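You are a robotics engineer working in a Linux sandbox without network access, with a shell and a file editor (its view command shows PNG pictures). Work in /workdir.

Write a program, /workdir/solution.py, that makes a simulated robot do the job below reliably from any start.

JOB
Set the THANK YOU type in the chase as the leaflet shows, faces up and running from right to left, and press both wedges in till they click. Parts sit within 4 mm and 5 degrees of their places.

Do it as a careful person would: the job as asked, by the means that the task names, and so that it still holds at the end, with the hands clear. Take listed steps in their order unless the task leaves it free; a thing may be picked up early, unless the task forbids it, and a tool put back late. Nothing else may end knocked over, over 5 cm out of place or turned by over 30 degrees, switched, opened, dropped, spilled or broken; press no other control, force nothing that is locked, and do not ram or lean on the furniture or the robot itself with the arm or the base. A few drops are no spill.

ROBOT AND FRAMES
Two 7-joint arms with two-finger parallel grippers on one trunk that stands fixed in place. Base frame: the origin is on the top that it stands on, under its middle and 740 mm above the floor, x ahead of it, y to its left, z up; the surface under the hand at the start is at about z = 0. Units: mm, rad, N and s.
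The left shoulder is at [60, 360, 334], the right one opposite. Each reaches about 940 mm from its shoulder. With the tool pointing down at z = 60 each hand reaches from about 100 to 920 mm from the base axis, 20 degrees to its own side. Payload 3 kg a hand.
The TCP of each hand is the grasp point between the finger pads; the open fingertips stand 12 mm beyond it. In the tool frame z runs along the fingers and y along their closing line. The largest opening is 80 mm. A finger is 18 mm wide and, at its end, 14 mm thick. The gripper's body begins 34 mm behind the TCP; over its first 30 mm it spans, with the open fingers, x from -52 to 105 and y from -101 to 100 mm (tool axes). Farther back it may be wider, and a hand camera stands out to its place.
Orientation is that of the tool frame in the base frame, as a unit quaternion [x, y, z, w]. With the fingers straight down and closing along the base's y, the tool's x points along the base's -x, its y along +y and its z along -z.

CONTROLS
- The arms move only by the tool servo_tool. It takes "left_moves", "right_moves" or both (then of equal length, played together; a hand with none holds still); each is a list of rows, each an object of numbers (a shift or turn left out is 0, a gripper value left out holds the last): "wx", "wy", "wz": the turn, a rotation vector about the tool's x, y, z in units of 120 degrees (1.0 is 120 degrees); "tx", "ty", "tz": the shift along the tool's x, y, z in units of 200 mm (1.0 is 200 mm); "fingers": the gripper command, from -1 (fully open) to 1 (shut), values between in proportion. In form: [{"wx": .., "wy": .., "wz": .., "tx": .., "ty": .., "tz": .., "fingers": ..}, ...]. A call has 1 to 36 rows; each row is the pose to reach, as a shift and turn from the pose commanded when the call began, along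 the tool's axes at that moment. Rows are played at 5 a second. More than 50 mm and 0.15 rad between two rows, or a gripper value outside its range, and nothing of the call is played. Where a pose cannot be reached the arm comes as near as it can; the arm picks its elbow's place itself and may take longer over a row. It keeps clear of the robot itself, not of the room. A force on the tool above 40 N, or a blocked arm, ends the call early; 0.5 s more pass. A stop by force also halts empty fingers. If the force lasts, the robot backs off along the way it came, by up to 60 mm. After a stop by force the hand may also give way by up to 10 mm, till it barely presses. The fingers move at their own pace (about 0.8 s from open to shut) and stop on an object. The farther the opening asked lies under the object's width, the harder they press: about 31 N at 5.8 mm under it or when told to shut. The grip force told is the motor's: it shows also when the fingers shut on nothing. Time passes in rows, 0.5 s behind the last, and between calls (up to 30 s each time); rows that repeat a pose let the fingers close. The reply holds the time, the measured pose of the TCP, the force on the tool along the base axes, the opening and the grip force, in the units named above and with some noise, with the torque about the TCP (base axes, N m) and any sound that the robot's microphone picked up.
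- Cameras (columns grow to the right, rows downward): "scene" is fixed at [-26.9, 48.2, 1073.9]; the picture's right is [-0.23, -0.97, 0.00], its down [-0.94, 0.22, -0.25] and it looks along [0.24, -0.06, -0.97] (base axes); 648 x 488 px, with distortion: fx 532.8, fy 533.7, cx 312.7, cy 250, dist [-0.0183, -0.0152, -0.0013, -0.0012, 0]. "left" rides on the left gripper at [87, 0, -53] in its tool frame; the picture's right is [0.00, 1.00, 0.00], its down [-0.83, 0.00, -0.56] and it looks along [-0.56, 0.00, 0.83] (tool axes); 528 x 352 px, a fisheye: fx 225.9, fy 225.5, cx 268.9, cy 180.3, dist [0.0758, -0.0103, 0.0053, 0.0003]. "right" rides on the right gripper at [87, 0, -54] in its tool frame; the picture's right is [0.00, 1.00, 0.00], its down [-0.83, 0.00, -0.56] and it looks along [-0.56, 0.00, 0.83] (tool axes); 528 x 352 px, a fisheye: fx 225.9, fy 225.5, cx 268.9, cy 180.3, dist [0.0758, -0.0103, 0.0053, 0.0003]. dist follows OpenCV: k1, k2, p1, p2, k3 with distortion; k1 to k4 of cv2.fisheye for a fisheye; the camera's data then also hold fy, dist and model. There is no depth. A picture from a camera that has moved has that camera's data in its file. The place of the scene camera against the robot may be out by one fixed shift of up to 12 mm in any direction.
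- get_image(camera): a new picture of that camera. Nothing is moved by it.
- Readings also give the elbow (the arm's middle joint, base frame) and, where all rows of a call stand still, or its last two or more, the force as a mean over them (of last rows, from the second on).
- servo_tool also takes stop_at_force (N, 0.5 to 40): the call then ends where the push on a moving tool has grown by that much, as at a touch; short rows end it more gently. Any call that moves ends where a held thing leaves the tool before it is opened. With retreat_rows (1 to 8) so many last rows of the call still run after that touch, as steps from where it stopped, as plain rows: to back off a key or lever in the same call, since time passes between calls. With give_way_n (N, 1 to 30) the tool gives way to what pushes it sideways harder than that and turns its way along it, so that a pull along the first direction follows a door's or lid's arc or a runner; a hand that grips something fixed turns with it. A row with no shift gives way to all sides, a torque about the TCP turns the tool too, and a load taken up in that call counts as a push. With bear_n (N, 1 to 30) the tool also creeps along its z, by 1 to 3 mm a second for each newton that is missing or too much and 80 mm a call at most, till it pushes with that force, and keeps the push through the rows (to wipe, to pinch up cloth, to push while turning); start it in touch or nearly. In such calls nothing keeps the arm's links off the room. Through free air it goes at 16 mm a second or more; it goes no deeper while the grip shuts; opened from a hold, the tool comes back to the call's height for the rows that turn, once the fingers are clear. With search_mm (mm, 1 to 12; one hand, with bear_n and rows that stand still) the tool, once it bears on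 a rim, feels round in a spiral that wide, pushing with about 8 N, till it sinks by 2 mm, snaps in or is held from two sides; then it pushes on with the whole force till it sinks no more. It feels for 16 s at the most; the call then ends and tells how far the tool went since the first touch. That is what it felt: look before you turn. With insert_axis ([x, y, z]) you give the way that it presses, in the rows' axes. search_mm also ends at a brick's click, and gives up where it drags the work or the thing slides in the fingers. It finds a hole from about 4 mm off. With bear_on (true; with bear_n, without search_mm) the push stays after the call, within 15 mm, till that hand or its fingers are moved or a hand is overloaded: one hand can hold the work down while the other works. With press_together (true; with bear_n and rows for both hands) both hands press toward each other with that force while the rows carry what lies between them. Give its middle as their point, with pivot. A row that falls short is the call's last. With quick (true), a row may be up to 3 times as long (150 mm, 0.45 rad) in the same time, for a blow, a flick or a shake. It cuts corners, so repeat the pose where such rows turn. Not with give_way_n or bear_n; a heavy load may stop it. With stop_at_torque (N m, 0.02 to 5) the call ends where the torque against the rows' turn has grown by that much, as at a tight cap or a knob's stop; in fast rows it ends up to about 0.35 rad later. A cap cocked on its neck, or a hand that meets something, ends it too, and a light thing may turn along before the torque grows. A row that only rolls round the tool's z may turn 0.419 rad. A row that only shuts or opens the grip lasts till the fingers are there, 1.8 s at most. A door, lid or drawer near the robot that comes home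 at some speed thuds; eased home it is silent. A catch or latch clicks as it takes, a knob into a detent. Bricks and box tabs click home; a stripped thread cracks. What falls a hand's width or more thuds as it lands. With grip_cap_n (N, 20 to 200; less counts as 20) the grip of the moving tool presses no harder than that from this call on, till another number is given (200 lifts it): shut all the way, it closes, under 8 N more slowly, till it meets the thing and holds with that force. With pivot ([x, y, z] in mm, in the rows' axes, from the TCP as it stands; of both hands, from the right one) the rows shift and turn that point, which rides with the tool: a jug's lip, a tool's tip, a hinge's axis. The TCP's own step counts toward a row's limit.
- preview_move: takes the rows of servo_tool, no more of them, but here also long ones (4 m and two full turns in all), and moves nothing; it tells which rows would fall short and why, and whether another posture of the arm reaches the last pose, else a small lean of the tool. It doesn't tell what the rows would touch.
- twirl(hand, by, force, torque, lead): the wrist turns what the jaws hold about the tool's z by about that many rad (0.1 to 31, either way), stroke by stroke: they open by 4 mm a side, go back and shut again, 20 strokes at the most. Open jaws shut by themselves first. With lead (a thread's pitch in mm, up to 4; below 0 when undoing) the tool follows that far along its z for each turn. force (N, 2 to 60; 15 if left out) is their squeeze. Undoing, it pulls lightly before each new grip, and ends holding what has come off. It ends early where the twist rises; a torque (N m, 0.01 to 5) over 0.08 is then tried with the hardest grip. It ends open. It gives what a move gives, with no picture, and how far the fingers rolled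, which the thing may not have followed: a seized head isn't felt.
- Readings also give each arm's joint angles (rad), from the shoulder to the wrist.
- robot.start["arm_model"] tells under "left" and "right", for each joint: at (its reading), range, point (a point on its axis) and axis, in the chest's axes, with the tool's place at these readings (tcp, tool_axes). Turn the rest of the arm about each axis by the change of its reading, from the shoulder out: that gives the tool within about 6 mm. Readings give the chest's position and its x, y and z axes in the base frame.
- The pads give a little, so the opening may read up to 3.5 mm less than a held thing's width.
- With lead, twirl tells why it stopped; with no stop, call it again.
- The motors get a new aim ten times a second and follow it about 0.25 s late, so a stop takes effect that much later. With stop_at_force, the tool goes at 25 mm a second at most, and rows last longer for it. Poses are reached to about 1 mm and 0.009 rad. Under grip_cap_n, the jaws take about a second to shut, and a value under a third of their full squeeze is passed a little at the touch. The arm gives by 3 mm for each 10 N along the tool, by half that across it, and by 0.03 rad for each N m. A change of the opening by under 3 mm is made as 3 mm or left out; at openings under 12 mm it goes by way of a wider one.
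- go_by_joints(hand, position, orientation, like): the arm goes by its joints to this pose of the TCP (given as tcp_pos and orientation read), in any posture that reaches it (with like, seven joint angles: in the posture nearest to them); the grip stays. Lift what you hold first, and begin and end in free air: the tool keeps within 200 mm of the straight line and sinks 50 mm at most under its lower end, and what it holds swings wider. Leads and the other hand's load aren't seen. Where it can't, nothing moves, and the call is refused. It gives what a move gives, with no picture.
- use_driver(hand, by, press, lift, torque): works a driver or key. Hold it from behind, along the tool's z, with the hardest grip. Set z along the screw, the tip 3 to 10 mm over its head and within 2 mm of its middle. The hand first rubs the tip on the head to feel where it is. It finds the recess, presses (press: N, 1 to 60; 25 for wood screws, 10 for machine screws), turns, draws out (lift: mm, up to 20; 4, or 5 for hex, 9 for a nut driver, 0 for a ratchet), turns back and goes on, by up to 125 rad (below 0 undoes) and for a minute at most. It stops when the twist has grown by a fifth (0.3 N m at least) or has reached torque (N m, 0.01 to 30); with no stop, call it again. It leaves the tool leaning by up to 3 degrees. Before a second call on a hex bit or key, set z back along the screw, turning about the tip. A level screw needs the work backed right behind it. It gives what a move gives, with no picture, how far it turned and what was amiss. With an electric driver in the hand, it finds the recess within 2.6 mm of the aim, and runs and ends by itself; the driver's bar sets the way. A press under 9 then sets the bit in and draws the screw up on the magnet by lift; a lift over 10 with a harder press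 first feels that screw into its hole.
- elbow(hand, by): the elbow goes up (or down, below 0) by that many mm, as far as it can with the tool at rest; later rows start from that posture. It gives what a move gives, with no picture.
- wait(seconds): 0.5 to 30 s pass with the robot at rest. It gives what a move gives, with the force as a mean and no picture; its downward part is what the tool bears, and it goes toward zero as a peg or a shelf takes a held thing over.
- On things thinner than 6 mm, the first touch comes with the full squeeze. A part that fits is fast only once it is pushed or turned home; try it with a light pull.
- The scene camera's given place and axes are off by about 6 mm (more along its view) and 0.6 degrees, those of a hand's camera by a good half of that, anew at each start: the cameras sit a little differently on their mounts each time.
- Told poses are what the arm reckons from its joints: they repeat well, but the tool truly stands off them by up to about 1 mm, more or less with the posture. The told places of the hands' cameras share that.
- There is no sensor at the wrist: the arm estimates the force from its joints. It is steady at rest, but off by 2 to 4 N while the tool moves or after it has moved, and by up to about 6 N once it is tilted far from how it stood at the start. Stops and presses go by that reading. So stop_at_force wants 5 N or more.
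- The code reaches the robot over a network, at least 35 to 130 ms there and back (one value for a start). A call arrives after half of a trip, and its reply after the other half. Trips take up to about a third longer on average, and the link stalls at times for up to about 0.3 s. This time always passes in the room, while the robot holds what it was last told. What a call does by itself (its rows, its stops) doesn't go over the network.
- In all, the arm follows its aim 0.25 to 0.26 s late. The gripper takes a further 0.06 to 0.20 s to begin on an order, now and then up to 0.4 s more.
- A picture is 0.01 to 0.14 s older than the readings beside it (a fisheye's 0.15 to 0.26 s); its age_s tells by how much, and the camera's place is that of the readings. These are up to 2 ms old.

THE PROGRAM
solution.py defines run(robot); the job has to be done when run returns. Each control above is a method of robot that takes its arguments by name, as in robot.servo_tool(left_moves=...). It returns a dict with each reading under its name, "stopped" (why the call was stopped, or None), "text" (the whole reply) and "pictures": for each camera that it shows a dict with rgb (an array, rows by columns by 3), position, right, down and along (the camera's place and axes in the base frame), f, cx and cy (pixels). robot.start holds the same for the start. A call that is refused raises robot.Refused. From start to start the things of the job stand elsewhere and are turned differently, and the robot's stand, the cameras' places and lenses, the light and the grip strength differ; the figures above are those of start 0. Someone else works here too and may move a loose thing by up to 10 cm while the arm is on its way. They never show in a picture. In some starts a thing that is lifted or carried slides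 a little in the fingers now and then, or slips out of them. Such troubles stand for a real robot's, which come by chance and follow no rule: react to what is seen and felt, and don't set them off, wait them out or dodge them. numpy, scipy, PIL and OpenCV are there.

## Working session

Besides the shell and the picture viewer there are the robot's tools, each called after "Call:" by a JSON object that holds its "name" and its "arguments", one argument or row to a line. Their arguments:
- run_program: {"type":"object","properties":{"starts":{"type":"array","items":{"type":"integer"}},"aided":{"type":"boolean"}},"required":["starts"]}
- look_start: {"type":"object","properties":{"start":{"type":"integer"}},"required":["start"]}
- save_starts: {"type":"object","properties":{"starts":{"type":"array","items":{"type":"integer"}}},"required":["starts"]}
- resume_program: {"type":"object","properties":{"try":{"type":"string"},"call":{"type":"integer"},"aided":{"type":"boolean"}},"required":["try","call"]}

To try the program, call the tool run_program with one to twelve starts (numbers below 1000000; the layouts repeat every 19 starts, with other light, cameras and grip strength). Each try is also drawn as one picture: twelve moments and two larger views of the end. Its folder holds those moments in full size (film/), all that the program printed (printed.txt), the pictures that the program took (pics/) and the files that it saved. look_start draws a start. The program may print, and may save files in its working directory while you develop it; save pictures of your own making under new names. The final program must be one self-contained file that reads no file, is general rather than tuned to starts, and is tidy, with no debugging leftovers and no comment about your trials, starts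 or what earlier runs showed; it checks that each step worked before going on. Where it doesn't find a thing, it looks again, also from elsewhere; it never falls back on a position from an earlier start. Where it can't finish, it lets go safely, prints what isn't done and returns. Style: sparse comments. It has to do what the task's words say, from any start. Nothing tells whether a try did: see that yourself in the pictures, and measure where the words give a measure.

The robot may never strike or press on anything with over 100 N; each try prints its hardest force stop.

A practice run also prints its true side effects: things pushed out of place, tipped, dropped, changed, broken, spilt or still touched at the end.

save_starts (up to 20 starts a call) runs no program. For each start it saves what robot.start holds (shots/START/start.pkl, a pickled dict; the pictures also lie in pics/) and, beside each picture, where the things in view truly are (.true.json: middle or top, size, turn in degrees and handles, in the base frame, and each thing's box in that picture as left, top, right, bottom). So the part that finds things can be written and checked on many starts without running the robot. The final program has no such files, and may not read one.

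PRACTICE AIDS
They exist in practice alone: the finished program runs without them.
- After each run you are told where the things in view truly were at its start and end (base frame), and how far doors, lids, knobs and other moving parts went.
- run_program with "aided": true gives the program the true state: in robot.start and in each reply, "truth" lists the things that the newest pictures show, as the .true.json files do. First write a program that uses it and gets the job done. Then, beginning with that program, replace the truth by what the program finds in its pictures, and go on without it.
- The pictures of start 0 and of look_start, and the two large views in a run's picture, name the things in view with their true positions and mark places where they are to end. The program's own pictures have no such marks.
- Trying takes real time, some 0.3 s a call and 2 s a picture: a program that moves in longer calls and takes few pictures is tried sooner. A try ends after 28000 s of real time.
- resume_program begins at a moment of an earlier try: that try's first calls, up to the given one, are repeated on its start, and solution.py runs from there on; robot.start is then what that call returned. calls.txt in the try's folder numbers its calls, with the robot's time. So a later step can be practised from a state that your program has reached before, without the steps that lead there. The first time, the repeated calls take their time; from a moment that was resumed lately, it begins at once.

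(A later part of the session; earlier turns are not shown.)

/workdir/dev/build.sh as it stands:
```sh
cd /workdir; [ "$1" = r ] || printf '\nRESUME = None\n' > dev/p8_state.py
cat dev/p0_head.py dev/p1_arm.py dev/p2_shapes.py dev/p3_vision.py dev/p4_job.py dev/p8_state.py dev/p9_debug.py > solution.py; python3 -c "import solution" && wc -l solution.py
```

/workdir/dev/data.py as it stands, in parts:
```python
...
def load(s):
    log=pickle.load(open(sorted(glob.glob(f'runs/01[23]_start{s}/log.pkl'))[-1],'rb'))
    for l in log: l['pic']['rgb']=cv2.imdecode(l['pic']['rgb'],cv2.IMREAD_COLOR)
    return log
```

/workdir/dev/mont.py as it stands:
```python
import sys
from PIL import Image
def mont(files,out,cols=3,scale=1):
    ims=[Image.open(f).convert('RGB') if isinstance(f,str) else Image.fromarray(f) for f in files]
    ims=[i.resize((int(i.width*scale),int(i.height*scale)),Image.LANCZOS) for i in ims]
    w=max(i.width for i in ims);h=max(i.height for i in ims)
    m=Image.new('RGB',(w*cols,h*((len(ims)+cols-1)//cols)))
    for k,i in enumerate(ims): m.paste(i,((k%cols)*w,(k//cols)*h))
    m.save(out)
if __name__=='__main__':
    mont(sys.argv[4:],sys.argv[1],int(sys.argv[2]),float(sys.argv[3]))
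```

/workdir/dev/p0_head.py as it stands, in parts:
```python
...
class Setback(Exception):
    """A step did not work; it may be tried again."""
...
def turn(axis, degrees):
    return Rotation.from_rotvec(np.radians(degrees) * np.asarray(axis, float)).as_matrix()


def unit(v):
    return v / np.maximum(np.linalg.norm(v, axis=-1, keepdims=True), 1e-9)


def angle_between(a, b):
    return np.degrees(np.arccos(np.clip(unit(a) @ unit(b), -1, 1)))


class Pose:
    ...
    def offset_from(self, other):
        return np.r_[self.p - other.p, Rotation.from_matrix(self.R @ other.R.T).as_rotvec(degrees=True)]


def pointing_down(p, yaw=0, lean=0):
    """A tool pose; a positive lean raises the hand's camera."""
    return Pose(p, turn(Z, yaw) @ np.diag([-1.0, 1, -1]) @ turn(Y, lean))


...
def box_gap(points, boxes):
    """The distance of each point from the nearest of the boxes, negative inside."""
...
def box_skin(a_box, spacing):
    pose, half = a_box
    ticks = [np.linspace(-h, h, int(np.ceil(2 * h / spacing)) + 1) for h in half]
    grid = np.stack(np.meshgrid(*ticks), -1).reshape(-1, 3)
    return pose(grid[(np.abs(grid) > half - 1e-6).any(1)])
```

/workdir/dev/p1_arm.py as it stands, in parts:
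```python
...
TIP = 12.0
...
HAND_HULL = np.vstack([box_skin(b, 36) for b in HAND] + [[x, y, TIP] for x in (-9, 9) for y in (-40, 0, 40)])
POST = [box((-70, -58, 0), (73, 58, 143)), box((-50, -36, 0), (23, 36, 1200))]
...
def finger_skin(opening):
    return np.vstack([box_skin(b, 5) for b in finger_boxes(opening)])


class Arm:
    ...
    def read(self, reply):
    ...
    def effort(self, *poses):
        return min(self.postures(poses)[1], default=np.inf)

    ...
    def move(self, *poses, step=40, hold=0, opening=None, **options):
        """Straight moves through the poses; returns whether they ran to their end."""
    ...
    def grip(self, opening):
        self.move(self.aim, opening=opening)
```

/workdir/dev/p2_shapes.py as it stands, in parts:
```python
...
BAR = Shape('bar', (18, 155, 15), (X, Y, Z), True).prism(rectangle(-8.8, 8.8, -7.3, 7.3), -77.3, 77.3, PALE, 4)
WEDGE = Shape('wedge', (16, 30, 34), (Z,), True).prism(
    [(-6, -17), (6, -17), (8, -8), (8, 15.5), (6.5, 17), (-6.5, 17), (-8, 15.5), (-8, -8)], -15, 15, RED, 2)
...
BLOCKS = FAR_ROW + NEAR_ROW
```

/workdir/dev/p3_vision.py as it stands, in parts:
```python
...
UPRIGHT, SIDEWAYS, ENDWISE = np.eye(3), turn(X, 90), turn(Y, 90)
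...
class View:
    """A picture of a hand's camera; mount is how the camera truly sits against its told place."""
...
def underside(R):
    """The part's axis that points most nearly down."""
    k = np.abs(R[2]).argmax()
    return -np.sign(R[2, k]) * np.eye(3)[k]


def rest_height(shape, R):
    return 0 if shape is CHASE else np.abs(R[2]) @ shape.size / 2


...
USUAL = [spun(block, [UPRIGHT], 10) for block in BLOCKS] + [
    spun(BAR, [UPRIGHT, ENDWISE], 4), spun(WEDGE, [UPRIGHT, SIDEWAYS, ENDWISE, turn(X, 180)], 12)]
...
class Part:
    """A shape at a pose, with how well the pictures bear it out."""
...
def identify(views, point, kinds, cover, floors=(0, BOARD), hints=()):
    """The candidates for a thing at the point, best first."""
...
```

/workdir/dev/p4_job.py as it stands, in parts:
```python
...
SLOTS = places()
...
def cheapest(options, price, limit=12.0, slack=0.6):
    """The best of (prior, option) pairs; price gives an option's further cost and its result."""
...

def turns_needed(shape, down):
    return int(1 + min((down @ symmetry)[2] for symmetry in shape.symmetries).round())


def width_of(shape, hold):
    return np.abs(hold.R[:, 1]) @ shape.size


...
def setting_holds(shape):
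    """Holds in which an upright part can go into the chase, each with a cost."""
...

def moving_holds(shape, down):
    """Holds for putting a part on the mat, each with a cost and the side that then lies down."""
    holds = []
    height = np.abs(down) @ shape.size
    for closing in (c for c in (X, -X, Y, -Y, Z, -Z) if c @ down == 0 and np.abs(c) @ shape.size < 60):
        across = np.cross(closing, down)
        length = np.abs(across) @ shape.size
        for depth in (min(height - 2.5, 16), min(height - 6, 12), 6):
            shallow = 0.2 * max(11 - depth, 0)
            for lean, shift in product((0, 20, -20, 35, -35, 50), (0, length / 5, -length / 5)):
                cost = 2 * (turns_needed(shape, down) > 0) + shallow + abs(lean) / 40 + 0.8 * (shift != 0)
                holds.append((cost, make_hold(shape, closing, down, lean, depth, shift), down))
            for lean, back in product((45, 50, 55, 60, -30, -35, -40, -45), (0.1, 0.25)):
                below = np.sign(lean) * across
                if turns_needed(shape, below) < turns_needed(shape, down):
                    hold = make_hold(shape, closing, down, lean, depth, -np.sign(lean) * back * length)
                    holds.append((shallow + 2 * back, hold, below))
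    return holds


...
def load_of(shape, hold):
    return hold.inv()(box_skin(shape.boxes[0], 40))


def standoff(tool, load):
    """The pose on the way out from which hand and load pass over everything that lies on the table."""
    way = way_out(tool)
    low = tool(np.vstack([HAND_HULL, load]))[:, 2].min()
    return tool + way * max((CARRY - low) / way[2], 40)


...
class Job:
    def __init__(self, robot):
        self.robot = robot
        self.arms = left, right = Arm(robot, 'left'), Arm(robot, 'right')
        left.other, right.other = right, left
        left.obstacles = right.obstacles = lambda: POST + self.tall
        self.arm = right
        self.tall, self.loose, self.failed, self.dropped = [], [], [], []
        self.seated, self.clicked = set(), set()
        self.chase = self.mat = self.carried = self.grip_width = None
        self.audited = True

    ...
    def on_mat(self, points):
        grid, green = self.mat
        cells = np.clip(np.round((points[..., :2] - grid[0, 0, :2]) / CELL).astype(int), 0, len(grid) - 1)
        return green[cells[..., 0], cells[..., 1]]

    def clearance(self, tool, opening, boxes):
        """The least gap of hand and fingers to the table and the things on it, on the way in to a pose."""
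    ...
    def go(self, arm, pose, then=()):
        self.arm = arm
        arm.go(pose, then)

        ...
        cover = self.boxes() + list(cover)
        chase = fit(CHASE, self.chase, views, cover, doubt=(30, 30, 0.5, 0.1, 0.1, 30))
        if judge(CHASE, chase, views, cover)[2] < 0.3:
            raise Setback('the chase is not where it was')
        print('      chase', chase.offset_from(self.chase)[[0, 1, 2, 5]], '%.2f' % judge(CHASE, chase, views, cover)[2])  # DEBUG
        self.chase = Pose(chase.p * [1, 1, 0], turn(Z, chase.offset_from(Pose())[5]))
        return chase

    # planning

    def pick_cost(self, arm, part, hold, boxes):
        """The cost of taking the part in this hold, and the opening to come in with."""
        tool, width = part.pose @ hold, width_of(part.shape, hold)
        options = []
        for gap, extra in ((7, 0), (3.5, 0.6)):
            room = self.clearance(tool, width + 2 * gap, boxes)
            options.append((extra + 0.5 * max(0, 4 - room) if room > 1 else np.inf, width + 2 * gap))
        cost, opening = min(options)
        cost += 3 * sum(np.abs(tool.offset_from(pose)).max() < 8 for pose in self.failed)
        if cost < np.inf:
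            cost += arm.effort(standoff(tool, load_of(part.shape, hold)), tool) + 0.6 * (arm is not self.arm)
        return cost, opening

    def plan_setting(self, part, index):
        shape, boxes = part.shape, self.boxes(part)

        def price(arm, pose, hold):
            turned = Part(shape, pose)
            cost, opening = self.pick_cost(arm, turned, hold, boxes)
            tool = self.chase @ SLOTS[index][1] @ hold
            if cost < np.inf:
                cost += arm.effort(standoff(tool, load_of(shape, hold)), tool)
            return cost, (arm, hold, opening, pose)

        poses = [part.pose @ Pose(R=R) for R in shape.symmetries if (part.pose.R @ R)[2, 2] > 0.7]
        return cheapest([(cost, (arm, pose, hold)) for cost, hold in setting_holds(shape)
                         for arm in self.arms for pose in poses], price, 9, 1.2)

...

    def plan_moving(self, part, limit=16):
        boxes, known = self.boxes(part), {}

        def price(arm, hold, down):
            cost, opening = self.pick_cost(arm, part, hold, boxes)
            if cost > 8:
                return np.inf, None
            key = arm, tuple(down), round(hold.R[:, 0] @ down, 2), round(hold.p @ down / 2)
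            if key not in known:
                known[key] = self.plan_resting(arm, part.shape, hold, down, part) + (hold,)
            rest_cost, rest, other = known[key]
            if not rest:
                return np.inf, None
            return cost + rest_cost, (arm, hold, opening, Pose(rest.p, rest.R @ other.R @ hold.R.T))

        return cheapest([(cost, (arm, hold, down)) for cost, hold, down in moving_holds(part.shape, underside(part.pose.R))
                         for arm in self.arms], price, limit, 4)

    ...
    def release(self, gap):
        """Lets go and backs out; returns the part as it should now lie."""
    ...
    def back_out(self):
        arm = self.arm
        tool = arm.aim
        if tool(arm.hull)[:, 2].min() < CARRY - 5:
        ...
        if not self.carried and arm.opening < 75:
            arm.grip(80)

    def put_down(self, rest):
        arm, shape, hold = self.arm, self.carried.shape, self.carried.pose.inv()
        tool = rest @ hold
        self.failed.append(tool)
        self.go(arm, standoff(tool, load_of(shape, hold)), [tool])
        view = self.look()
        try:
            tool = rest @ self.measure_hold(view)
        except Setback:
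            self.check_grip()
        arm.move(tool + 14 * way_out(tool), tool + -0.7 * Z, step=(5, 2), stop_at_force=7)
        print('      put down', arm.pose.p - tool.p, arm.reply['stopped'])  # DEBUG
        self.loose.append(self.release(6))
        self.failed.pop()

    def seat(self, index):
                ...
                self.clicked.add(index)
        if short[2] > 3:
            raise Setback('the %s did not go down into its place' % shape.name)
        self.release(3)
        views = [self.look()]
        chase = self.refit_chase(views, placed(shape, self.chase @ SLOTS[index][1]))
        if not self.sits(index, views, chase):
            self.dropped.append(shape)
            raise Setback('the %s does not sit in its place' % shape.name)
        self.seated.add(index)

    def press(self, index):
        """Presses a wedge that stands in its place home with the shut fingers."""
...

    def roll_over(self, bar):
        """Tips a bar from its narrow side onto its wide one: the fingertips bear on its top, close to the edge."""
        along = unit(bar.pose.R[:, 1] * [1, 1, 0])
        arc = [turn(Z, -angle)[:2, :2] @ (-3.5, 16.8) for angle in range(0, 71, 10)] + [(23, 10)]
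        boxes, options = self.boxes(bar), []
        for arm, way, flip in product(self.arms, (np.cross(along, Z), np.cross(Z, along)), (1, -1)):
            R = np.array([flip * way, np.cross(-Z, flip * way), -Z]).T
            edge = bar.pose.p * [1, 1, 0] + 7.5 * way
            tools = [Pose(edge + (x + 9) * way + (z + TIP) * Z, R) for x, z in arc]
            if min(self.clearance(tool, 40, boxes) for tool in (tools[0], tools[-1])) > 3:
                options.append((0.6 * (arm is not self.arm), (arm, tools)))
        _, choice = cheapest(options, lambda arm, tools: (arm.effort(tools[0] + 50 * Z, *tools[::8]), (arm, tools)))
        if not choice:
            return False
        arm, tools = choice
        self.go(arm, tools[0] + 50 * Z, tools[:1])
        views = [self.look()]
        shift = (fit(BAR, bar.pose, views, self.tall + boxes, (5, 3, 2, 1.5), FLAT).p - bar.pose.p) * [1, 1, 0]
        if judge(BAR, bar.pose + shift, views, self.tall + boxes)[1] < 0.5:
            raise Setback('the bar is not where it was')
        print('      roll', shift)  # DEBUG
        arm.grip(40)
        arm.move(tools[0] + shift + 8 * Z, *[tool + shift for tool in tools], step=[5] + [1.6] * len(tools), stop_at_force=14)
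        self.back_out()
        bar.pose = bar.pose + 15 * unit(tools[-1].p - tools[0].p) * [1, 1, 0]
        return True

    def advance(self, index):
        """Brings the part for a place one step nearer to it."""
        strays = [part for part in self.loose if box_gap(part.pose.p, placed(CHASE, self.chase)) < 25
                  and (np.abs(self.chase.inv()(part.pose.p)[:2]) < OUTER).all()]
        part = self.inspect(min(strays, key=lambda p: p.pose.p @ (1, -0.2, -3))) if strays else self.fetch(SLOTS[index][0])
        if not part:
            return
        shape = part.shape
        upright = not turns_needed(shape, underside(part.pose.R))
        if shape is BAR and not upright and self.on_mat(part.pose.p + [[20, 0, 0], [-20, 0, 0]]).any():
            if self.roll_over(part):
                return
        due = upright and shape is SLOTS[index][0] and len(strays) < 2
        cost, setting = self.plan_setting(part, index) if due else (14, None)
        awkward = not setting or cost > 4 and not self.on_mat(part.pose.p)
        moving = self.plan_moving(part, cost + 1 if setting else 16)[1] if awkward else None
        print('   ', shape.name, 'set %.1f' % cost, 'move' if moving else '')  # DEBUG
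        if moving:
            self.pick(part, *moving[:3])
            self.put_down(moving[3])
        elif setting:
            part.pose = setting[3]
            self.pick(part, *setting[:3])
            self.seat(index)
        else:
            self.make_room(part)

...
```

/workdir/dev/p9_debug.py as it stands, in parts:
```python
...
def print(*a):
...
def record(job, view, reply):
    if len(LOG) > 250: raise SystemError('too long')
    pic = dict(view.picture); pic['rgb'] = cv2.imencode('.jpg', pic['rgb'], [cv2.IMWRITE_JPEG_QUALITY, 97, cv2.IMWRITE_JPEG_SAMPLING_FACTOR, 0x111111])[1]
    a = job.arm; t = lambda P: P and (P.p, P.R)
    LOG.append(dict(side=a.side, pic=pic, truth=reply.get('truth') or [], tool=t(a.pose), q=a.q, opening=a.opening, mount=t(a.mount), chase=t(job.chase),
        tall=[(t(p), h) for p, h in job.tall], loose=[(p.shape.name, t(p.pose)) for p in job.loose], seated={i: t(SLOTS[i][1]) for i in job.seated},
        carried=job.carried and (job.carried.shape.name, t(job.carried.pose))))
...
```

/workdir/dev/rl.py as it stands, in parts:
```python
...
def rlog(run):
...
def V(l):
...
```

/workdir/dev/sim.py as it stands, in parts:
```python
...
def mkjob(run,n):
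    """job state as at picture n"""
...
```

View /workdir/pics/b.png

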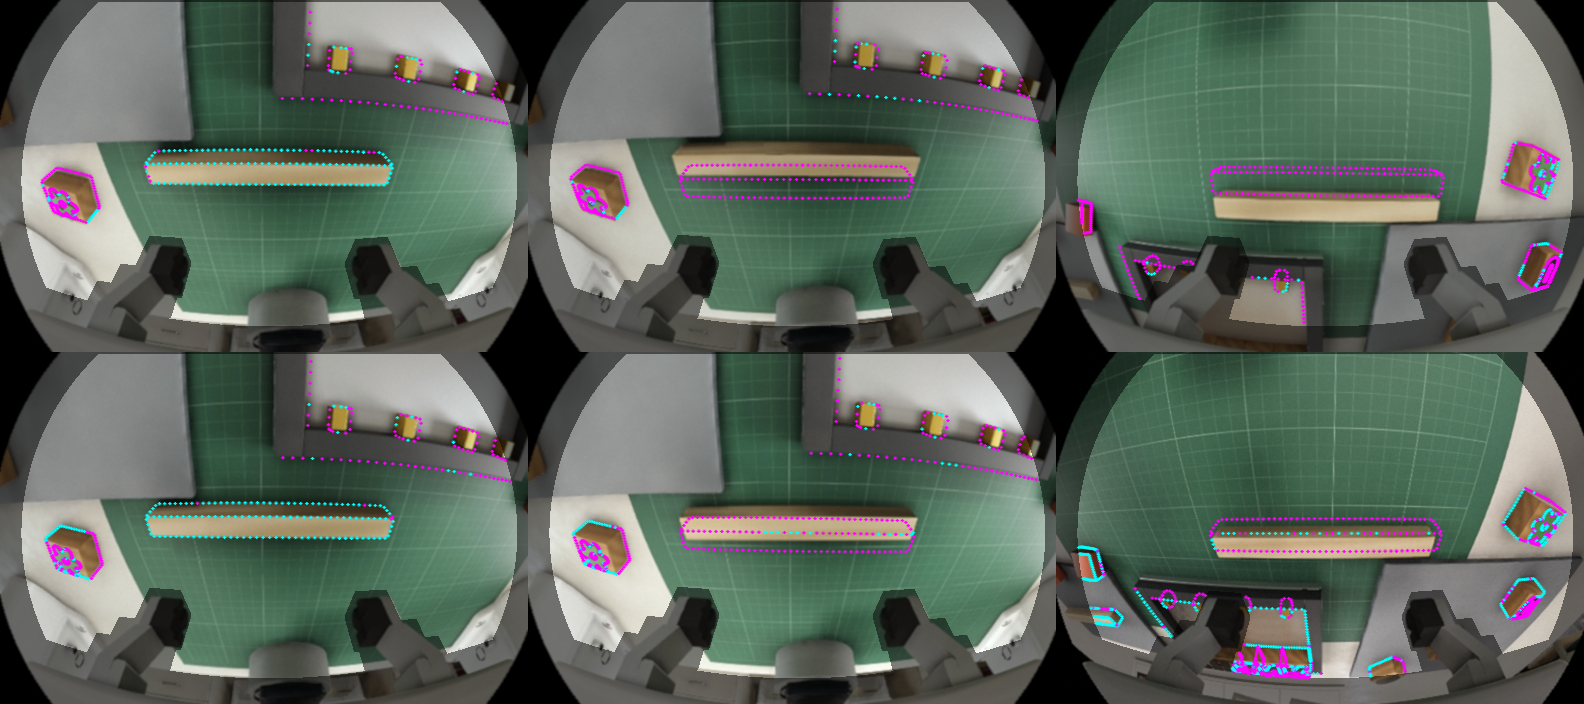

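```bash
cd /workdir; python3 - <<'E'
import re
s=open('dev/p4_job.py').read()
s=s.replace('''def moving_holds(shape, down):''','''def floor_gap(shape, hold, down):
    """The gap between the hand and a floor on which the part lies with that side down."""
    hand = hold(np.vstack([HAND_HULL, finger_skin(width_of(shape, hold))]))
    return np.abs(down) @ shape.size / 2 - (hand @ down).max()


def moving_holds(shape, down):''')
s=s.replace('''                    holds.append((shallow + 2 * back, hold, below))
    return holds
''','''                    holds.append((shallow + 2 * back, hold, below))
    return [(cost, hold, below) for cost, hold, below in holds if floor_gap(shape, hold, below) > 2]
''')
a=s.index('    def plan_setting('); b=s.index('    def plan_moving(')
s=s[:a]+'''    def plan_setting(self, part, boxes, holds):
        shape = part.shape
        slot = next((pose for i, (other, pose) in enumerate(SLOTS) if other is shape and i not in self.seated), Pose(20 * Z))

        def price(arm, pose, hold):
            cost, opening = self.pick_cost(arm, Part(shape, pose), hold, boxes)
            tool = self.chase @ slot @ hold
            if cost < np.inf:
                cost += arm.effort(standoff(tool, load_of(shape, hold)), tool)
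            return cost, (arm, hold, opening, pose)

        poses = [part.pose @ Pose(R=R) for R in shape.symmetries if (part.pose.R @ R)[2, 2] > 0.7]
        return cheapest([(cost, (arm, pose, hold)) for cost, hold in holds for arm in self.arms for pose in poses],
                        price, 9, 1.2)

    def plan_rolling(self, bar, boxes):
        """The fingertips bear on the bar's top close to its edge, and follow it round as it tips."""
        along = unit(bar.pose.R[:, 1] * [1, 1, 0])
        arc = [turn(Z, -angle)[:2, :2] @ (-4.5, 16.8) for angle in range(0, 71, 10)] + [(23, 10)]
        options = []
        for way, flip in product((np.cross(along, Z), np.cross(Z, along)), (1, -1)):
            R = np.array([flip * way, np.cross(-Z, flip * way), -Z]).T
            edge = bar.pose.p * [1, 1, 0] + 7.5 * way
            tools = [Pose(edge + (x + 9) * way + (z + TIP) * Z, R) for x, z in arc]
            if min(self.clearance(tool, 40, boxes) for tool in (tools[0], tools[-1])) > 3:
                options += [(0.6 * (arm is not self.arm), (arm, tools)) for arm in self.arms]
        return cheapest(options, lambda arm, tools: (arm.effort(tools[0] + 50 * Z, *tools[::8]), (arm, tools)))

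    def plan_resting(self, arm, shape, hold, down, but):
        """A free place on the mat for a part in this hold, from which its next step can be taken."""
        boxes = self.boxes(but)
        lean = np.degrees(np.arctan2(hold.R[:, 2] @ np.cross(hold.R[:, 1], down), hold.R[:, 2] @ down))
        skin = box_skin(shape.boxes[0], 14)
        spots = self.mat[0][::8, ::8][self.mat[1][::8, ::8]]
        turning = [(cost, h) for cost, h, below in moving_holds(shape, down) if below @ down == 0 and floor_gap(shape, h, down) > 0]
        options = []
        for yaw in range(0, 360, 45):
            R = pointing_down(0 * Z, yaw, lean).R @ hold.R.T
            points = spots[:, None] + skin @ R.T + rest_height(shape, R) * Z
            room = box_gap(points, boxes).min(1) * self.on_mat(points).all(1)
            for spot, gap, post in zip(spots, room, box_gap(points, POST).min(1)):
                if gap > 20 and post > 50:
                    pose = Pose(spot + rest_height(shape, R) * Z, R)
                    inward = -unit(spot - arm.shoulder * [1, 1, 0]) @ (R @ hold.R)[:, 2]
                    cramped = max(0, 330 - np.linalg.norm((spot - arm.shoulder)[:2])) / 100
                    options.append((max(0, 45 - gap) / 12 + max(0, 125 - post) / 30 + cramped + inward + 1, (pose,)))

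        def onward(part):
            if not turns_needed(shape, down):
                return self.plan_setting(part, boxes, setting_holds(shape)[:2])[0]
            if shape is BAR:
                return self.plan_rolling(part, boxes)[0]
            return cheapest([(cost, (a, part, h, boxes)) for cost, h in turning[:8] for a in self.arms], self.pick_cost, 9, 2)[0]

        def price(pose):
            tool = pose @ hold
            if self.clearance(tool, width_of(shape, hold) + 14, boxes) < 4:
                return np.inf, None
            cost = arm.effort(standoff(tool, load_of(shape, hold)), tool) + self.misgiving(tool, 35)
            if cost < 8:
                cost += max(0, onward(Part(shape, pose)) - 2.5)
            return cost, pose

        return cheapest(sorted(options, key=lambda o: o[0])[:120], price, 12, 1.2)

'''+s[b:]
s=s.replace('''        cost += 3 * sum(np.abs(tool.offset_from(pose)).max() < 8 for pose in self.failed)
''','''        cost += self.misgiving(tool, 8)
''')
s=s.replace('''    # planning

''','''    # planning

    def misgiving(self, tool, within):
        """A cost on tool poses near those that have not got the job on."""
        return 3 * sum(np.abs(tool.offset_from(pose)).max() < within for pose in self.failed)

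''')
a=s.index('    def roll_over('); b=s.index('        self.go(arm, tools[0] + 50 * Z, tools[:1])')
s=s[:a]+'''    def roll_over(self, bar, arm, tools):
        """Tips a bar from its narrow side onto its wide one."""
        boxes = self.boxes(bar)
'''+s[b:]
s=s.replace('''        bar.pose = bar.pose + 15 * unit(tools[-1].p - tools[0].p) * [1, 1, 0]
        return True
''','''        bar.pose = bar.pose + 6 * unit(tools[-1].p - tools[0].p) * [1, 1, 0]
''')
s=s.replace('''        shape = part.shape
        upright = not turns_needed(shape, underside(part.pose.R))
        if shape is BAR and not upright and self.on_mat(part.pose.p + [[20, 0, 0], [-20, 0, 0]]).any():
            if self.roll_over(part):
                return
''','''        shape, boxes = part.shape, self.boxes(part)
        upright = not turns_needed(shape, underside(part.pose.R))
        if shape is BAR and not upright and self.on_mat(part.pose.p + [[20, 0, 0], [-20, 0, 0]]).any():
            rolling = self.plan_rolling(part, boxes)[1]
            if rolling:
                return self.roll_over(part, *rolling)
''')
s=s.replace("self.plan_setting(part, index) if due","self.plan_setting(part, boxes, setting_holds(shape)) if due")
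s=s.replace('''        self.loose.append(self.release(6))
        self.failed.pop()
''','''        self.loose.append(self.release(6))
''')
s=s.replace('''            raise Setback('the %s does not sit in its place' % shape.name)
        self.seated.add(index)
''','''            raise Setback('the %s does not sit in its place' % shape.name)
        self.seated.add(index)
        self.failed = []
''')
open('dev/p4_job.py','w').write(s)
E
cat > dev/t21.py <<'E'
exec(open('dev/sim.py').read())
job,log=mkjob('020_start6',81)
for sh in (WEDGE,BLOCKS[0],BLOCKS[6]):
  for down in (X,Y,Z):
    print(sh.name,down,[(round(c,1),h.R[:,1].round().tolist(),round(angle_between(h.R[:,2],down))) for c,h,b in moving_holds(sh,down) if b@down==0 and floor_gap(sh,h,down)>0][:10])
rng=np.random.default_rng(int(sys.argv[1])); other=[p for p in job.loose if p.pose.p[1]<-300]
for trial in range(int(sys.argv[2])):
    sh=[WEDGE,WEDGE,BLOCKS[5],BAR][trial%4]
    st=[UPRIGHT,SIDEWAYS,SIDEWAYS.T,ENDWISE,ENDWISE.T,turn(X,180)][rng.integers(6)] if sh is not BAR else [UPRIGHT,ENDWISE][rng.integers(2)]
    while True:
        R=turn(Z,rng.uniform(0,360))@st; p=np.array([rng.uniform(130,330),rng.uniform(-280,80),rest_height(sh,R)])
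        sk=Pose(p,R)(box_skin(sh.boxes[0],10))
        job.loose=list(other)
        if box_gap(sk,job.boxes()+POST).min()>8 and job.on_mat(sk).all(): break
    part=Part(sh,Pose(p,R)); job.failed=[]; job.seated=set(range(12 if sh is WEDGE else 11 if sh is BAR else 10)); out=[]; t=time.time()
    for k in range(7):
        job.loose=other+[part]; boxes=job.boxes(part); up=not turns_needed(sh,underside(part.pose.R))
        out.append('(%d,%d)t%d'%(*part.pose.p[:2],turns_needed(sh,underside(part.pose.R))))
        if sh is BAR and not up and job.plan_rolling(part,boxes)[1]: out.append('ROLL'); break
        cost,setting=job.plan_setting(part,boxes,setting_holds(sh)) if up else (14,None)
        if setting: out.append('SET %.1f'%cost); break
        c,m=job.plan_moving(part,16)
        if not m: out.append('STUCK'); break
        job.arm=m[0]; job.failed.append(m[3]@m[1]); part=Part(sh,m[3]); out.append('%s%.1f'%(m[0].side[0],c))
    print(sh.name,' '.join(out),'%.0fs'%(time.time()-t),flush=True)
E
timeout 560 python3 dev/t21.py 0 32
```

```text
wedge [1. 0. 0.] [(0.5, [0.0, 1.0, 0.0], 50), (np.float64(0.7), [0.0, 1.0, 0.0], 50), (np.float64(0.4), [0.0, 1.0, 0.0], 55), (np.float64(0.7), [0.0, 1.0, 0.0], 55), (1.5, [0.0, 1.0, 0.0], 50), (1.2, [0.0, 1.0, 0.0], 55), (1.5, [0.0, 1.0, 0.0], 55), (1.2, [0.0, 1.0, 0.0], 60), (1.5, [0.0, 1.0, 0.0], 60), (0.5, [-0.0, -1.0, -0.0], 30)]
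wedge [0. 1. 0.] [(0.5, [1.0, 0.0, 0.0], 30), (0.2, [1.0, 0.0, 0.0], 35), (0.5, [1.0, 0.0, 0.0], 35), (0.2, [1.0, 0.0, 0.0], 40), (0.5, [1.0, 0.0, 0.0], 40), (0.5, [1.0, 0.0, 0.0], 30), (0.2, [1.0, 0.0, 0.0], 35), (0.5, [1.0, 0.0, 0.0], 35), (0.2, [1.0, 0.0, 0.0], 40), (0.5, [1.0, 0.0, 0.0], 40)]
wedge [0. 0. 1.] [(0.2, [1.0, 0.0, 0.0], 55), (0.5, [1.0, 0.0, 0.0], 55), (0.2, [1.0, 0.0, 0.0], 60), (0.5, [1.0, 0.0, 0.0], 60), (0.2, [1.0, 0.0, 0.0], 35), (0.5, [1.0, 0.0, 0.0], 35), (0.2, [1.0, 0.0, 0.0], 40), (0.5, [1.0, 0.0, 0.0], 40), (0.2, [1.0, 0.0, 0.0], 55), (0.5, [1.0, 0.0, 0.0], 55)]
K [1. 0. 0.] [(0.5, [0.0, 1.0, 0.0], 55), (0.2, [0.0, 1.0, 0.0], 60), (0.5, [0.0, 1.0, 0.0], 60), (0.5, [0.0, 1.0, 0.0], 55), (0.2, [0.0, 1.0, 0.0], 60), (0.5, [0.0, 1.0, 0.0], 60), (1.5, [0.0, 1.0, 0.0], 55), (1.2, [0.0, 1.0, 0.0], 60), (1.5, [0.0, 1.0, 0.0], 60), (0.5, [-0.0, -1.0, -0.0], 35)]
K [0. 1. 0.] [(0.5, [1.0, 0.0, 0.0], 35), (0.2, [1.0, 0.0, 0.0], 40), (0.5, [1.0, 0.0, 0.0], 40), (0.5, [1.0, 0.0, 0.0], 35), (0.2, [1.0, 0.0, 0.0], 40), (0.5, [1.0, 0.0, 0.0], 40), (1.5, [1.0, 0.0, 0.0], 35), (1.2, [1.0, 0.0, 0.0], 40), (1.5, [1.0, 0.0, 0.0], 40), (1.2, [1.0, 0.0, 0.0], 45)]
K [0. 0. 1.] [(0.2, [1.0, 0.0, 0.0], 55), (0.5, [1.0, 0.0, 0.0], 55), (0.5, [1.0, 0.0, 0.0], 30), (0.2, [1.0, 0.0, 0.0], 35), (0.5, [1.0, 0.0, 0.0], 35), (0.2, [1.0, 0.0, 0.0], 55), (0.5, [1.0, 0.0, 0.0], 55), (0.2, [1.0, 0.0, 0.0], 60), (0.5, [1.0, 0.0, 0.0], 60), (0.5, [1.0, 0.0, 0.0], 30)]
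U [1. 0. 0.] [(0.5, [0.0, 1.0, 0.0], 55), (0.2, [0.0, 1.0, 0.0], 60), (0.5, [0.0, 1.0, 0.0], 60), (0.5, [0.0, 1.0, 0.0], 55), (0.2, [0.0, 1.0, 0.0], 60), (0.5, [0.0, 1.0, 0.0], 60), (1.5, [0.0, 1.0, 0.0], 55), (1.2, [0.0, 1.0, 0.0], 60), (1.5, [0.0, 1.0, 0.0], 60), (0.5, [-0.0, -1.0, -0.0], 35)]
U [0. 1. 0.] [(0.5, [1.0, 0.0, 0.0], 35), (0.5, [1.0, 0.0, 0.0], 35), (0.2, [1.0, 0.0, 0.0], 40), (0.5, [1.0, 0.0, 0.0], 40), (1.5, [1.0, 0.0, 0.0], 35), (1.2, [1.0, 0.0, 0.0], 40), (1.5, [1.0, 0.0, 0.0], 40), (0.5, [-1.0, -0.0, -0.0], 55), (0.2, [-1.0, -0.0, -0.0], 60), (0.5, [-1.0, -0.0, -0.0], 60)]
U [0. 0. 1.] [(0.2, [1.0, 0.0, 0.0], 55), (0.5, [1.0, 0.0, 0.0], 55), (0.5, [1.0, 0.0, 0.0], 35), (0.2, [1.0, 0.0, 0.0], 55), (0.5, [1.0, 0.0, 0.0], 55), (0.2, [1.0, 0.0, 0.0], 60), (0.5, [1.0, 0.0, 0.0], 60), (0.5, [1.0, 0.0, 0.0], 35), (1.2, [1.0, 0.0, 0.0], 55), (1.5, [1.0, 0.0, 0.0], 55)]
wedge (138,-274)t2 r4.8 (212,90)t1 l2.7 (212,58)t0 SET 0.8 15s
wedge (130,28)t1 l6.4 (180,-37)t1 l4.0 (212,58)t0 SET 0.8 7s
flower (165,30)t1 l4.2 (180,-197)t1 l3.6 (180,-37)t0 SET 0.3 6s
bar (146,19)t0 SET 3.3 3s
wedge (176,-261)t1 l3.2 (180,-5)t0 SET 0.6 1s
wedge (169,-247)t1 l6.7 (180,-37)t1 l4.0 (212,58)t0 SET 0.8 5s
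flower (229,-126)t1 l5.7 (180,-69)t0 SET 0.3 3s
bar (132,30)t1 ROLL 0s
wedge (159,70)t0 SET 1.9 0s
wedge (138,-16)t2 l4.0 (180,-69)t1 r5.1 (212,122)t0 SET 1.0 13s
flower (181,-192)t1 r5.0 (180,-5)t0 SET 0.6 12s
bar (213,18)t1 ROLL 0s
wedge (145,-45)t0 SET 2.1 1s
wedge (198,78)t0 SET 1.0 0s
flower (302,-191)t1 l4.0 (180,-197)t1 l4.1 (180,-37)t0 SET 0.9 4s
bar (167,-37)t0 SET 0.5 0s
wedge (224,48)t1 r5.8 (180,122)t1 l4.5 (212,58)t0 SET 0.8 5s
wedge (144,32)t1 l5.3 (180,-197)t1 l2.4 (212,58)t0 SET 0.8 8s
flower (162,-37)t1 l3.6 (180,-37)t0 SET 0.9 1s
bar (169,10)t1 ROLL 0s
wedge (166,66)t2 r3.7 (212,-37)t1 l3.5 (180,-5)t0 SET 0.6 4s
wedge (226,12)t1 l3.3 (180,-5)t0 SET 0.6 2s
flower (213,-85)t1 l3.6 (180,-197)t1 r4.4 (180,90)t0 SET 1.0 11s
bar (162,38)t1 ROLL 0s
wedge (174,-79)t1 l4.9 (212,58)t1 l2.7 (212,58)t0 SET 0.8 7s
wedge (177,15)t1 l2.6 (212,58)t0 SET 0.8 2s
flower (181,-253)t1 r4.0 (180,-37)t0 SET 1.1 3s
bar (176,-10)t1 ROLL 0s
wedge (170,57)t1 r4.1 (212,90)t1 l3.6 (180,-5)t0 SET 0.6 6s
wedge (182,19)t1 l4.9 (180,-229)t1 l3.2 (212,58)t0 SET 0.8 4s
flower (151,-55)t1 l3.7 (180,-37)t0 SET 0.6 1s
bar (161,-23)t0 SET 0.6 0s
```

```bash
cd /workdir; python3 - <<'E'
s=open('dev/p4_job.py').read()
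s=s.replace('''    def misgiving(self, tool, within):
        """A cost on tool poses near those that have not got the job on."""
        return 3 * sum(np.abs(tool.offset_from(pose)).max() < within for pose in self.failed)

''','')
s=s.replace('''def turns_needed(''','''def misgiving(tool, tried, within):
    """A cost on tool poses near those that have not got the job on."""
    return 3 * sum(np.abs(tool.offset_from(pose)).max() < within for pose in tried)


def turns_needed(''')
s=s.replace("self.misgiving(tool, 8)","misgiving(tool, self.failed, 8)").replace("self.misgiving(tool, 35)","misgiving(tool, self.rests, 35)")
s=s.replace('''        tool = rest @ hold
        self.failed.append(tool)
''','''        tool = rest @ hold
        self.rests.append(tool)
''')
s=s.replace("        self.failed = []\n","        self.failed, self.rests = [], []\n")
s=s.replace("self.tall, self.loose, self.failed, self.dropped = [], [], [], []","self.tall, self.loose, self.failed, self.rests, self.dropped = [], [], [], [], []")
s=s.replace('''        turning = [(cost, h) for cost, h, below in moving_holds(shape, down) if below @ down == 0 and floor_gap(shape, h, down) > 0]
''','''        turning = sorted(((cost, h) for cost, h, below in moving_holds(shape, down)
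                          if below @ down == 0 and floor_gap(shape, h, down) > 0), key=lambda pair: pair[0])
''')
open('dev/p4_job.py','w').write(s)
E
sed -i 's/job.failed.append(m/job.rests.append(m/; s/job.failed=\[\]/job.rests=[]/' dev/t21.py
cat > dev/x4.py <<'E'

def run(robot):
    job=Job(robot); arm=job.arms[0] if job.arms[0].pose.p[2]<job.arms[1].pose.p[2] else job.arms[1]; job.arm=arm
    def bar():
        r=robot.get_image(camera=arm.side); T=[t for t in r['truth'] if 'bar' in t['name'] and t['centre'][0]<260]
        return T and (T[0]['centre'],T[0]['yaw'],T[0]['tilt'])
    c=np.array(bar()[0],float); print(c,arm.side,arm.pose.p,arm.pose.R[:,0])
    way=-X; edge=np.array([213.1,25,0])+7.5*way
    arm.grip(40)
    arc=[turn(Z,-a)[:2,:2]@(-OFF,H) for a in range(0,71,10)]
    tools=[Pose(edge+(x+9)*way+(z+TIP)*Z,arm.aim.R) for x,z in arc]
    arm.move(tools[0]+8*Z,hold=3); f0=arm.force
    for t in tools:
        arm.move(t,step=1.6,hold=3); print(arm.pose.p-t.p,arm.force-f0,bar())
    job.back_out(); print(bar())
OFF,H=4.5,16.8
E
cat dev/p0_head.py dev/p1_arm.py dev/p2_shapes.py dev/p3_vision.py dev/p4_job.py dev/x4.py > solution.py; echo "np.set_printoptions(precision=1,suppress=True)" >> solution.py; python3 -c "import solution"
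```

```text
(no output)
```

Call:
{"name": "resume_program", "arguments": {
  "try": "020_start6",
  "call": 283,
  "aided": true
}}

```text
start 6: the program ran to its end; ended at 623 s after 22 calls; force stops 0; side effects: none; picture: runs/021_start6/film.png
truly, at the start (base frame, mm): letter t block middle [356.0, 236.0, 20.0], turned -92.0 degrees; letter h block middle [276.0, 107.0, 20.0], turned -92.0 degrees; letter a block middle [462.0, 295.0, 20.0], turned -178.0 degrees; letter n block middle [430.0, 168.0, 20.0], turned -92.0 degrees; letter k block middle [196.0, 305.0, 12.0], turned 16.0 degrees; spacer bar middle [417.0, -194.0, 9.0], turned 177.0 degrees; heart ornament middle [354.0, 170.0, 20.0], turned -92.0 degrees; letter y block middle [470.0, 255.0, 20.0], turned 94.0 degrees; letter o block middle [422.0, 109.0, 20.0], turned 46.0 degrees; letter u block middle [280.0, 239.0, 20.0], turned -92.0 degrees; flower ornament middle [186.0, 195.0, 12.0], turned 167.0 degrees; spacer bar middle [351.0, -331.0, 16.0], turned 100.0 degrees; locking wedge middle [241.0, -232.0, 12.0], turned -5.0 degrees; locking wedge middle [262.0, -335.0, 16.0], turned 18.0 degrees; type leaflet middle [613.0, -151.0, 133.0], turned -91.0 degrees; type chase middle [340.0, -70.0, 10.0], turned -90.0 degrees
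truly, at the end (base frame, mm): letter t block middle [387.0, -134.0, 19.0], turned -90.0 degrees; letter h block middle [387.0, -103.0, 19.0], turned -90.0 degrees; letter a block middle [387.0, -71.0, 19.0], turned -90.0 degrees; letter n block middle [387.0, -40.0, 19.0], turned -90.0 degrees; letter k block middle [386.0, -9.0, 19.0], turned -90.0 degrees; spacer bar middle [218.0, 25.0, 9.0], turned -90.0 degrees; heart ornament middle [354.0, 170.0, 20.0], turned -92.0 degrees; letter y block middle [470.0, 255.0, 20.0], turned 94.0 degrees; letter o block middle [422.0, 109.0, 20.0], turned 46.0 degrees; letter u block middle [280.0, 239.0, 20.0], turned -92.0 degrees; flower ornament middle [186.0, 195.0, 12.0], turned 167.0 degrees; spacer bar middle [351.0, -331.0, 16.0], turned 100.0 degrees; locking wedge middle [241.0, -232.0, 12.0], turned -5.0 degrees; locking wedge middle [262.0, -335.0, 16.0], turned 18.0 degrees; type chase middle [340.0, -70.0, 10.0], turned -90.0 degrees; type board middle [355.0, 202.0, 4.0], turned -92.0 degrees
[213.  25.   9.] left [200.7  24.5  78.6] [ 1.  0. -0.]
[-0.1 -0.1  1.3] [-0.9  0.2  3.4] ([213.0, 25.0, 9.0], -90.0, 90)
[ 0.8 -0.3  0.9] [0.4 0.8 2. ] ([212.0, 25.0, 10.0], -90.0, 96)
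[ 0.  -0.1  0.8] [0.5 0.1 0.5] ([210.0, 25.0, 11.0], -91.0, 108)
[-0.3  0.1 -0.2] [ 0.5 -1.1 -1.1] ([218.0, 25.0, 9.0], -90.0, 90)
[ 0.7 -0.1 -0.1] [ 0.5 -0.8  0.4] ([218.0, 25.0, 9.0], -90.0, 90)
[0.2 0.3 0.2] [ 0.4 -2.1 -0.1] ([218.0, 25.0, 9.0], -90.0, 90)
[0.3 0.2 0.3] [ 0.4 -2.   0.4] ([218.0, 25.0, 9.0], -90.0, 90)
[ 0.5 -0.4  0.3] [-0.6 -1.3  0.6] ([218.0, 25.0, 9.0], -90.0, 90)
([218.0, 25.0, 9.0], -90.0, 90)
```

```bash
cd /workdir; sed -i 's/^OFF,H=.*/OFF,H=4.5,15.0/' solution.py; tail -3 solution.py
```

```text
    job.back_out(); print(bar())
OFF,H=4.5,15.0
np.set_printoptions(precision=1,suppress=True)
```

Call:
{"name": "resume_program", "arguments": {
  "try": "020_start6",
  "call": 283,
  "aided": true
}}

```text
start 6: the program ran to its end; ended at 623 s after 22 calls; force stops 0; side effects: none; picture: runs/022_start6/film.png
truly, at the start (base frame, mm): letter t block middle [356.0, 236.0, 20.0], turned -92.0 degrees; letter h block middle [276.0, 107.0, 20.0], turned -92.0 degrees; letter a block middle [462.0, 295.0, 20.0], turned -178.0 degrees; letter n block middle [430.0, 168.0, 20.0], turned -92.0 degrees; letter k block middle [196.0, 305.0, 12.0], turned 16.0 degrees; spacer bar middle [417.0, -194.0, 9.0], turned 177.0 degrees; heart ornament middle [354.0, 170.0, 20.0], turned -92.0 degrees; letter y block middle [470.0, 255.0, 20.0], turned 94.0 degrees; letter o block middle [422.0, 109.0, 20.0], turned 46.0 degrees; letter u block middle [280.0, 239.0, 20.0], turned -92.0 degrees; flower ornament middle [186.0, 195.0, 12.0], turned 167.0 degrees; spacer bar middle [351.0, -331.0, 16.0], turned 100.0 degrees; locking wedge middle [241.0, -232.0, 12.0], turned -5.0 degrees; locking wedge middle [262.0, -335.0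, 16.0], turned 18.0 degrees; type leaflet middle [613.0, -151.0, 133.0], turned -91.0 degrees; type chase middle [340.0, -70.0, 10.0], turned -90.0 degrees
truly, at the end (base frame, mm): 
[213.  25.   9.] left [200.5  24.4  78.6] [ 1.  0. -0.]
[0.  0.  3.2] [-1.5  1.9 10.3] ([213.0, 25.0, 9.0], -90.0, 90)
[ 1.4 -0.4  2.6] [1.8 1.2 6.9] ([212.0, 24.0, 9.0], -90.0, 94)
[ 0.6 -0.6  2.9] [0.7 1.5 4.6] ([211.0, 24.0, 10.0], -90.0, 104)
[ 0.7 -0.3  2.6] [-0.6  0.4  6.1] ([209.0, 24.0, 11.0], -90.0, 113)
[ 0.7 -0.1  0.3] [ 1.  -0.1  1.5] []
[0.9 0.  0. ] [ 1.9 -0.8  0.8] []
[ 0.3 -0.1  0.2] [ 1.7 -0.8  0.8] []
[ 0.5 -0.2  0.5] [ 1.4 -0.4  0.2] []
[]
```

```bash
cd /workdir; ls runs/022_start6/pics runs/022_start6/film; python3 - <<'E'
import sys,glob; sys.path.insert(0,'dev')
from mont import mont
f=sorted(glob.glob('runs/022_start6/pics/*left.png'))
mont(f[-7:-3]+f[-1:]+sorted(glob.glob('runs/022_start6/film/*'))[-1:],'pics/b.png',3,1)
E
```

```text
runs/022_start6/film:
00_601s.png
01_601s.png
02_601s.png
03_601s.png
04_601s.png
05_601s.png
06_623s.png
07_623s.png
08_623s.png
09_623s.png
10_623s.png
11_623s.png

runs/022_start6/pics:
329_left.json
329_left.png
330_left.json
330_left.png
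334_left.json
334_left.png
336_left.json
336_left.png
338_left.json
338_left.png
340_left.json
340_left.png
342_left.json
342_left.png
344_left.json
344_left.png
346_left.json
346_left.png
348_left.json
348_left.png
351_left.json
351_left.png
```

View /workdir/pics/b.png

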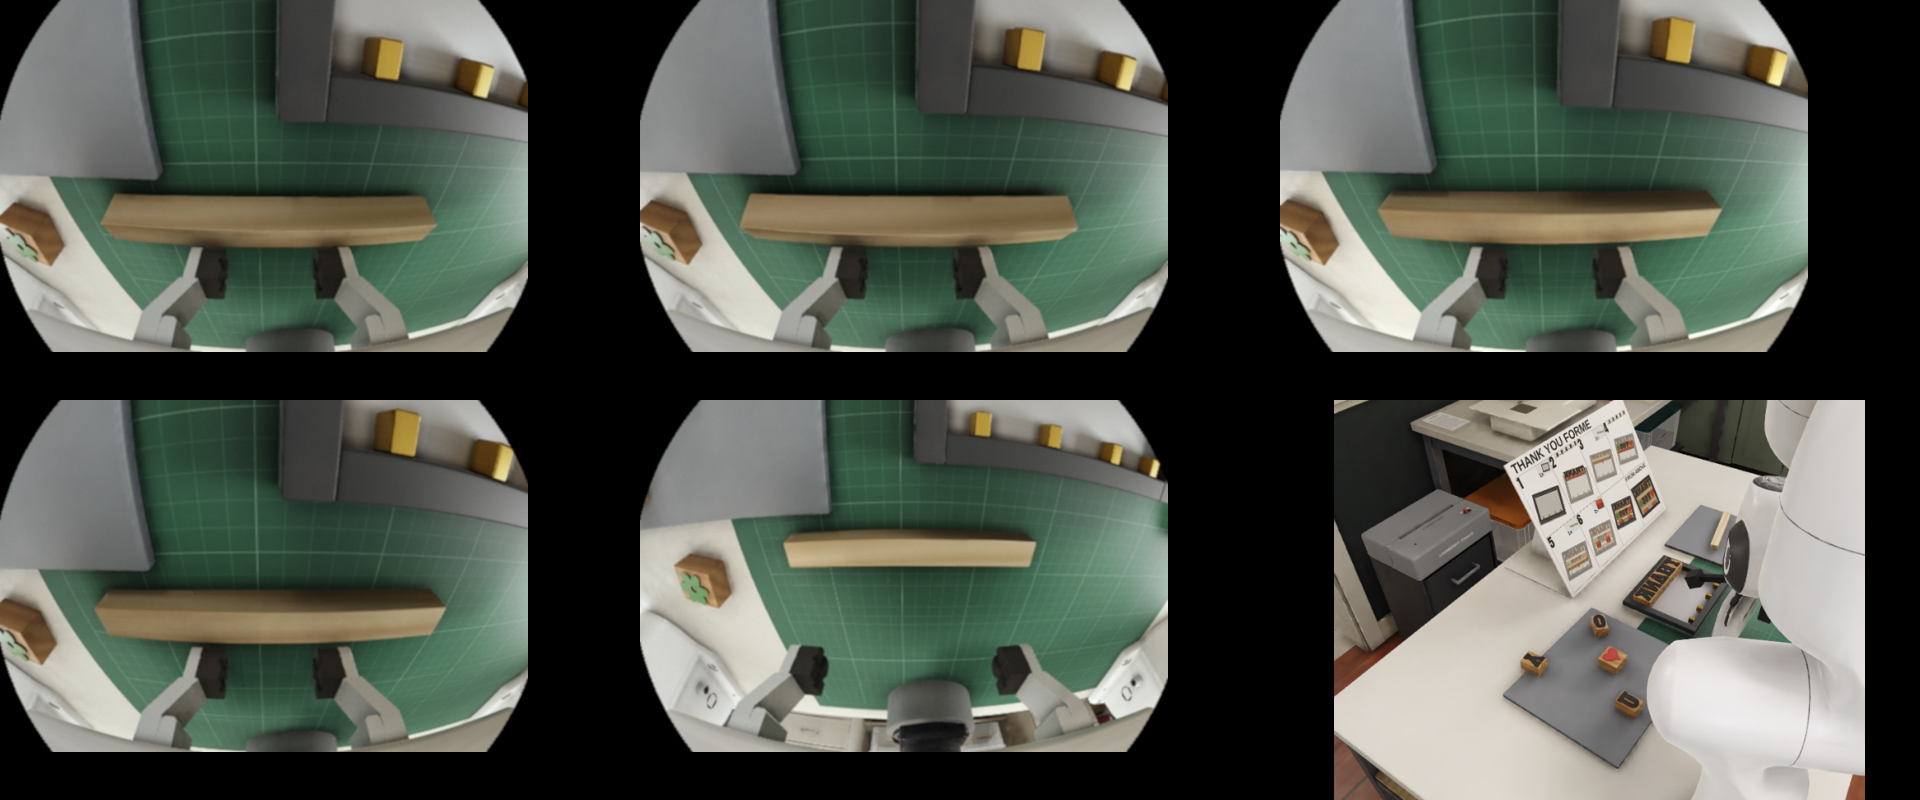

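```bash
cd /workdir; cat > dev/t22.py <<'E'
exec(open('dev/rl.py').read())
import json
from PIL import Image
mount=Pose(*rlog('020_start6')[25]['mount']); vs=[]
for f in sorted(glob.glob(f'runs/{sys.argv[1]}/pics/*left.png'))[-3:]:
    j=json.load(open(f[:-3]+'json')); j['rgb']=np.array(Image.open(f).convert('RGB'))
    vs.append(View(j,Pose((0,0,900)),80,mount))
for p in identify(vs[::2],np.array([215,25,9.]),USUAL[-2:-1],[],(0,))[:3]: print(p.pose.p,underside(p.pose.R),int(p.merit),p.share,p.sharp)
E
python3 dev/t22.py 022_start6; python3 dev/t22.py 021_start6
```

```text
[208.97  24.66   7.91] [-0. -0. -1.] 3702 0.991811015961035 0.8592221031743121
[208.97  24.63   7.91] [-0. -0. -1.] 3697 0.9915425817489328 0.8576709815782422
[208.97  24.65   7.91] [-0. -0. -1.] 3694 0.9918547738566466 0.8566532419917877
[218.05  25.08   9.34] [1. 0. 0.] 3529 0.9784859946056099 0.9145551419720837
[218.05  25.09   9.35] [1. 0. 0.] 3527 0.9785150236265122 0.913737502729475
[218.05  25.07   9.35] [1. 0. 0.] 3524 0.9784820856445 0.9128465150849305
```

```bash
cd /workdir; python3 - <<'E'
s=open('dev/p4_job.py').read()
s=s.replace("@ (-4.5, 16.8) for angle in range(0, 71, 10)] + [(23, 10)]","@ (-4.5, 15) for angle in range(0, 61, 10)]")
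s=s.replace("*tools[::8]","tools[0], tools[-1]").replace("stop_at_force=14)","stop_at_force=22)").replace("bar.pose + 6 * unit","bar.pose + 4 * unit")
open('dev/p4_job.py','w').write(s)
E
sed -i 's/len(LOG) > 250/len(LOG) > 210/' dev/p9_debug.py; sh dev/build.sh
```

```text
1644 solution.py
```

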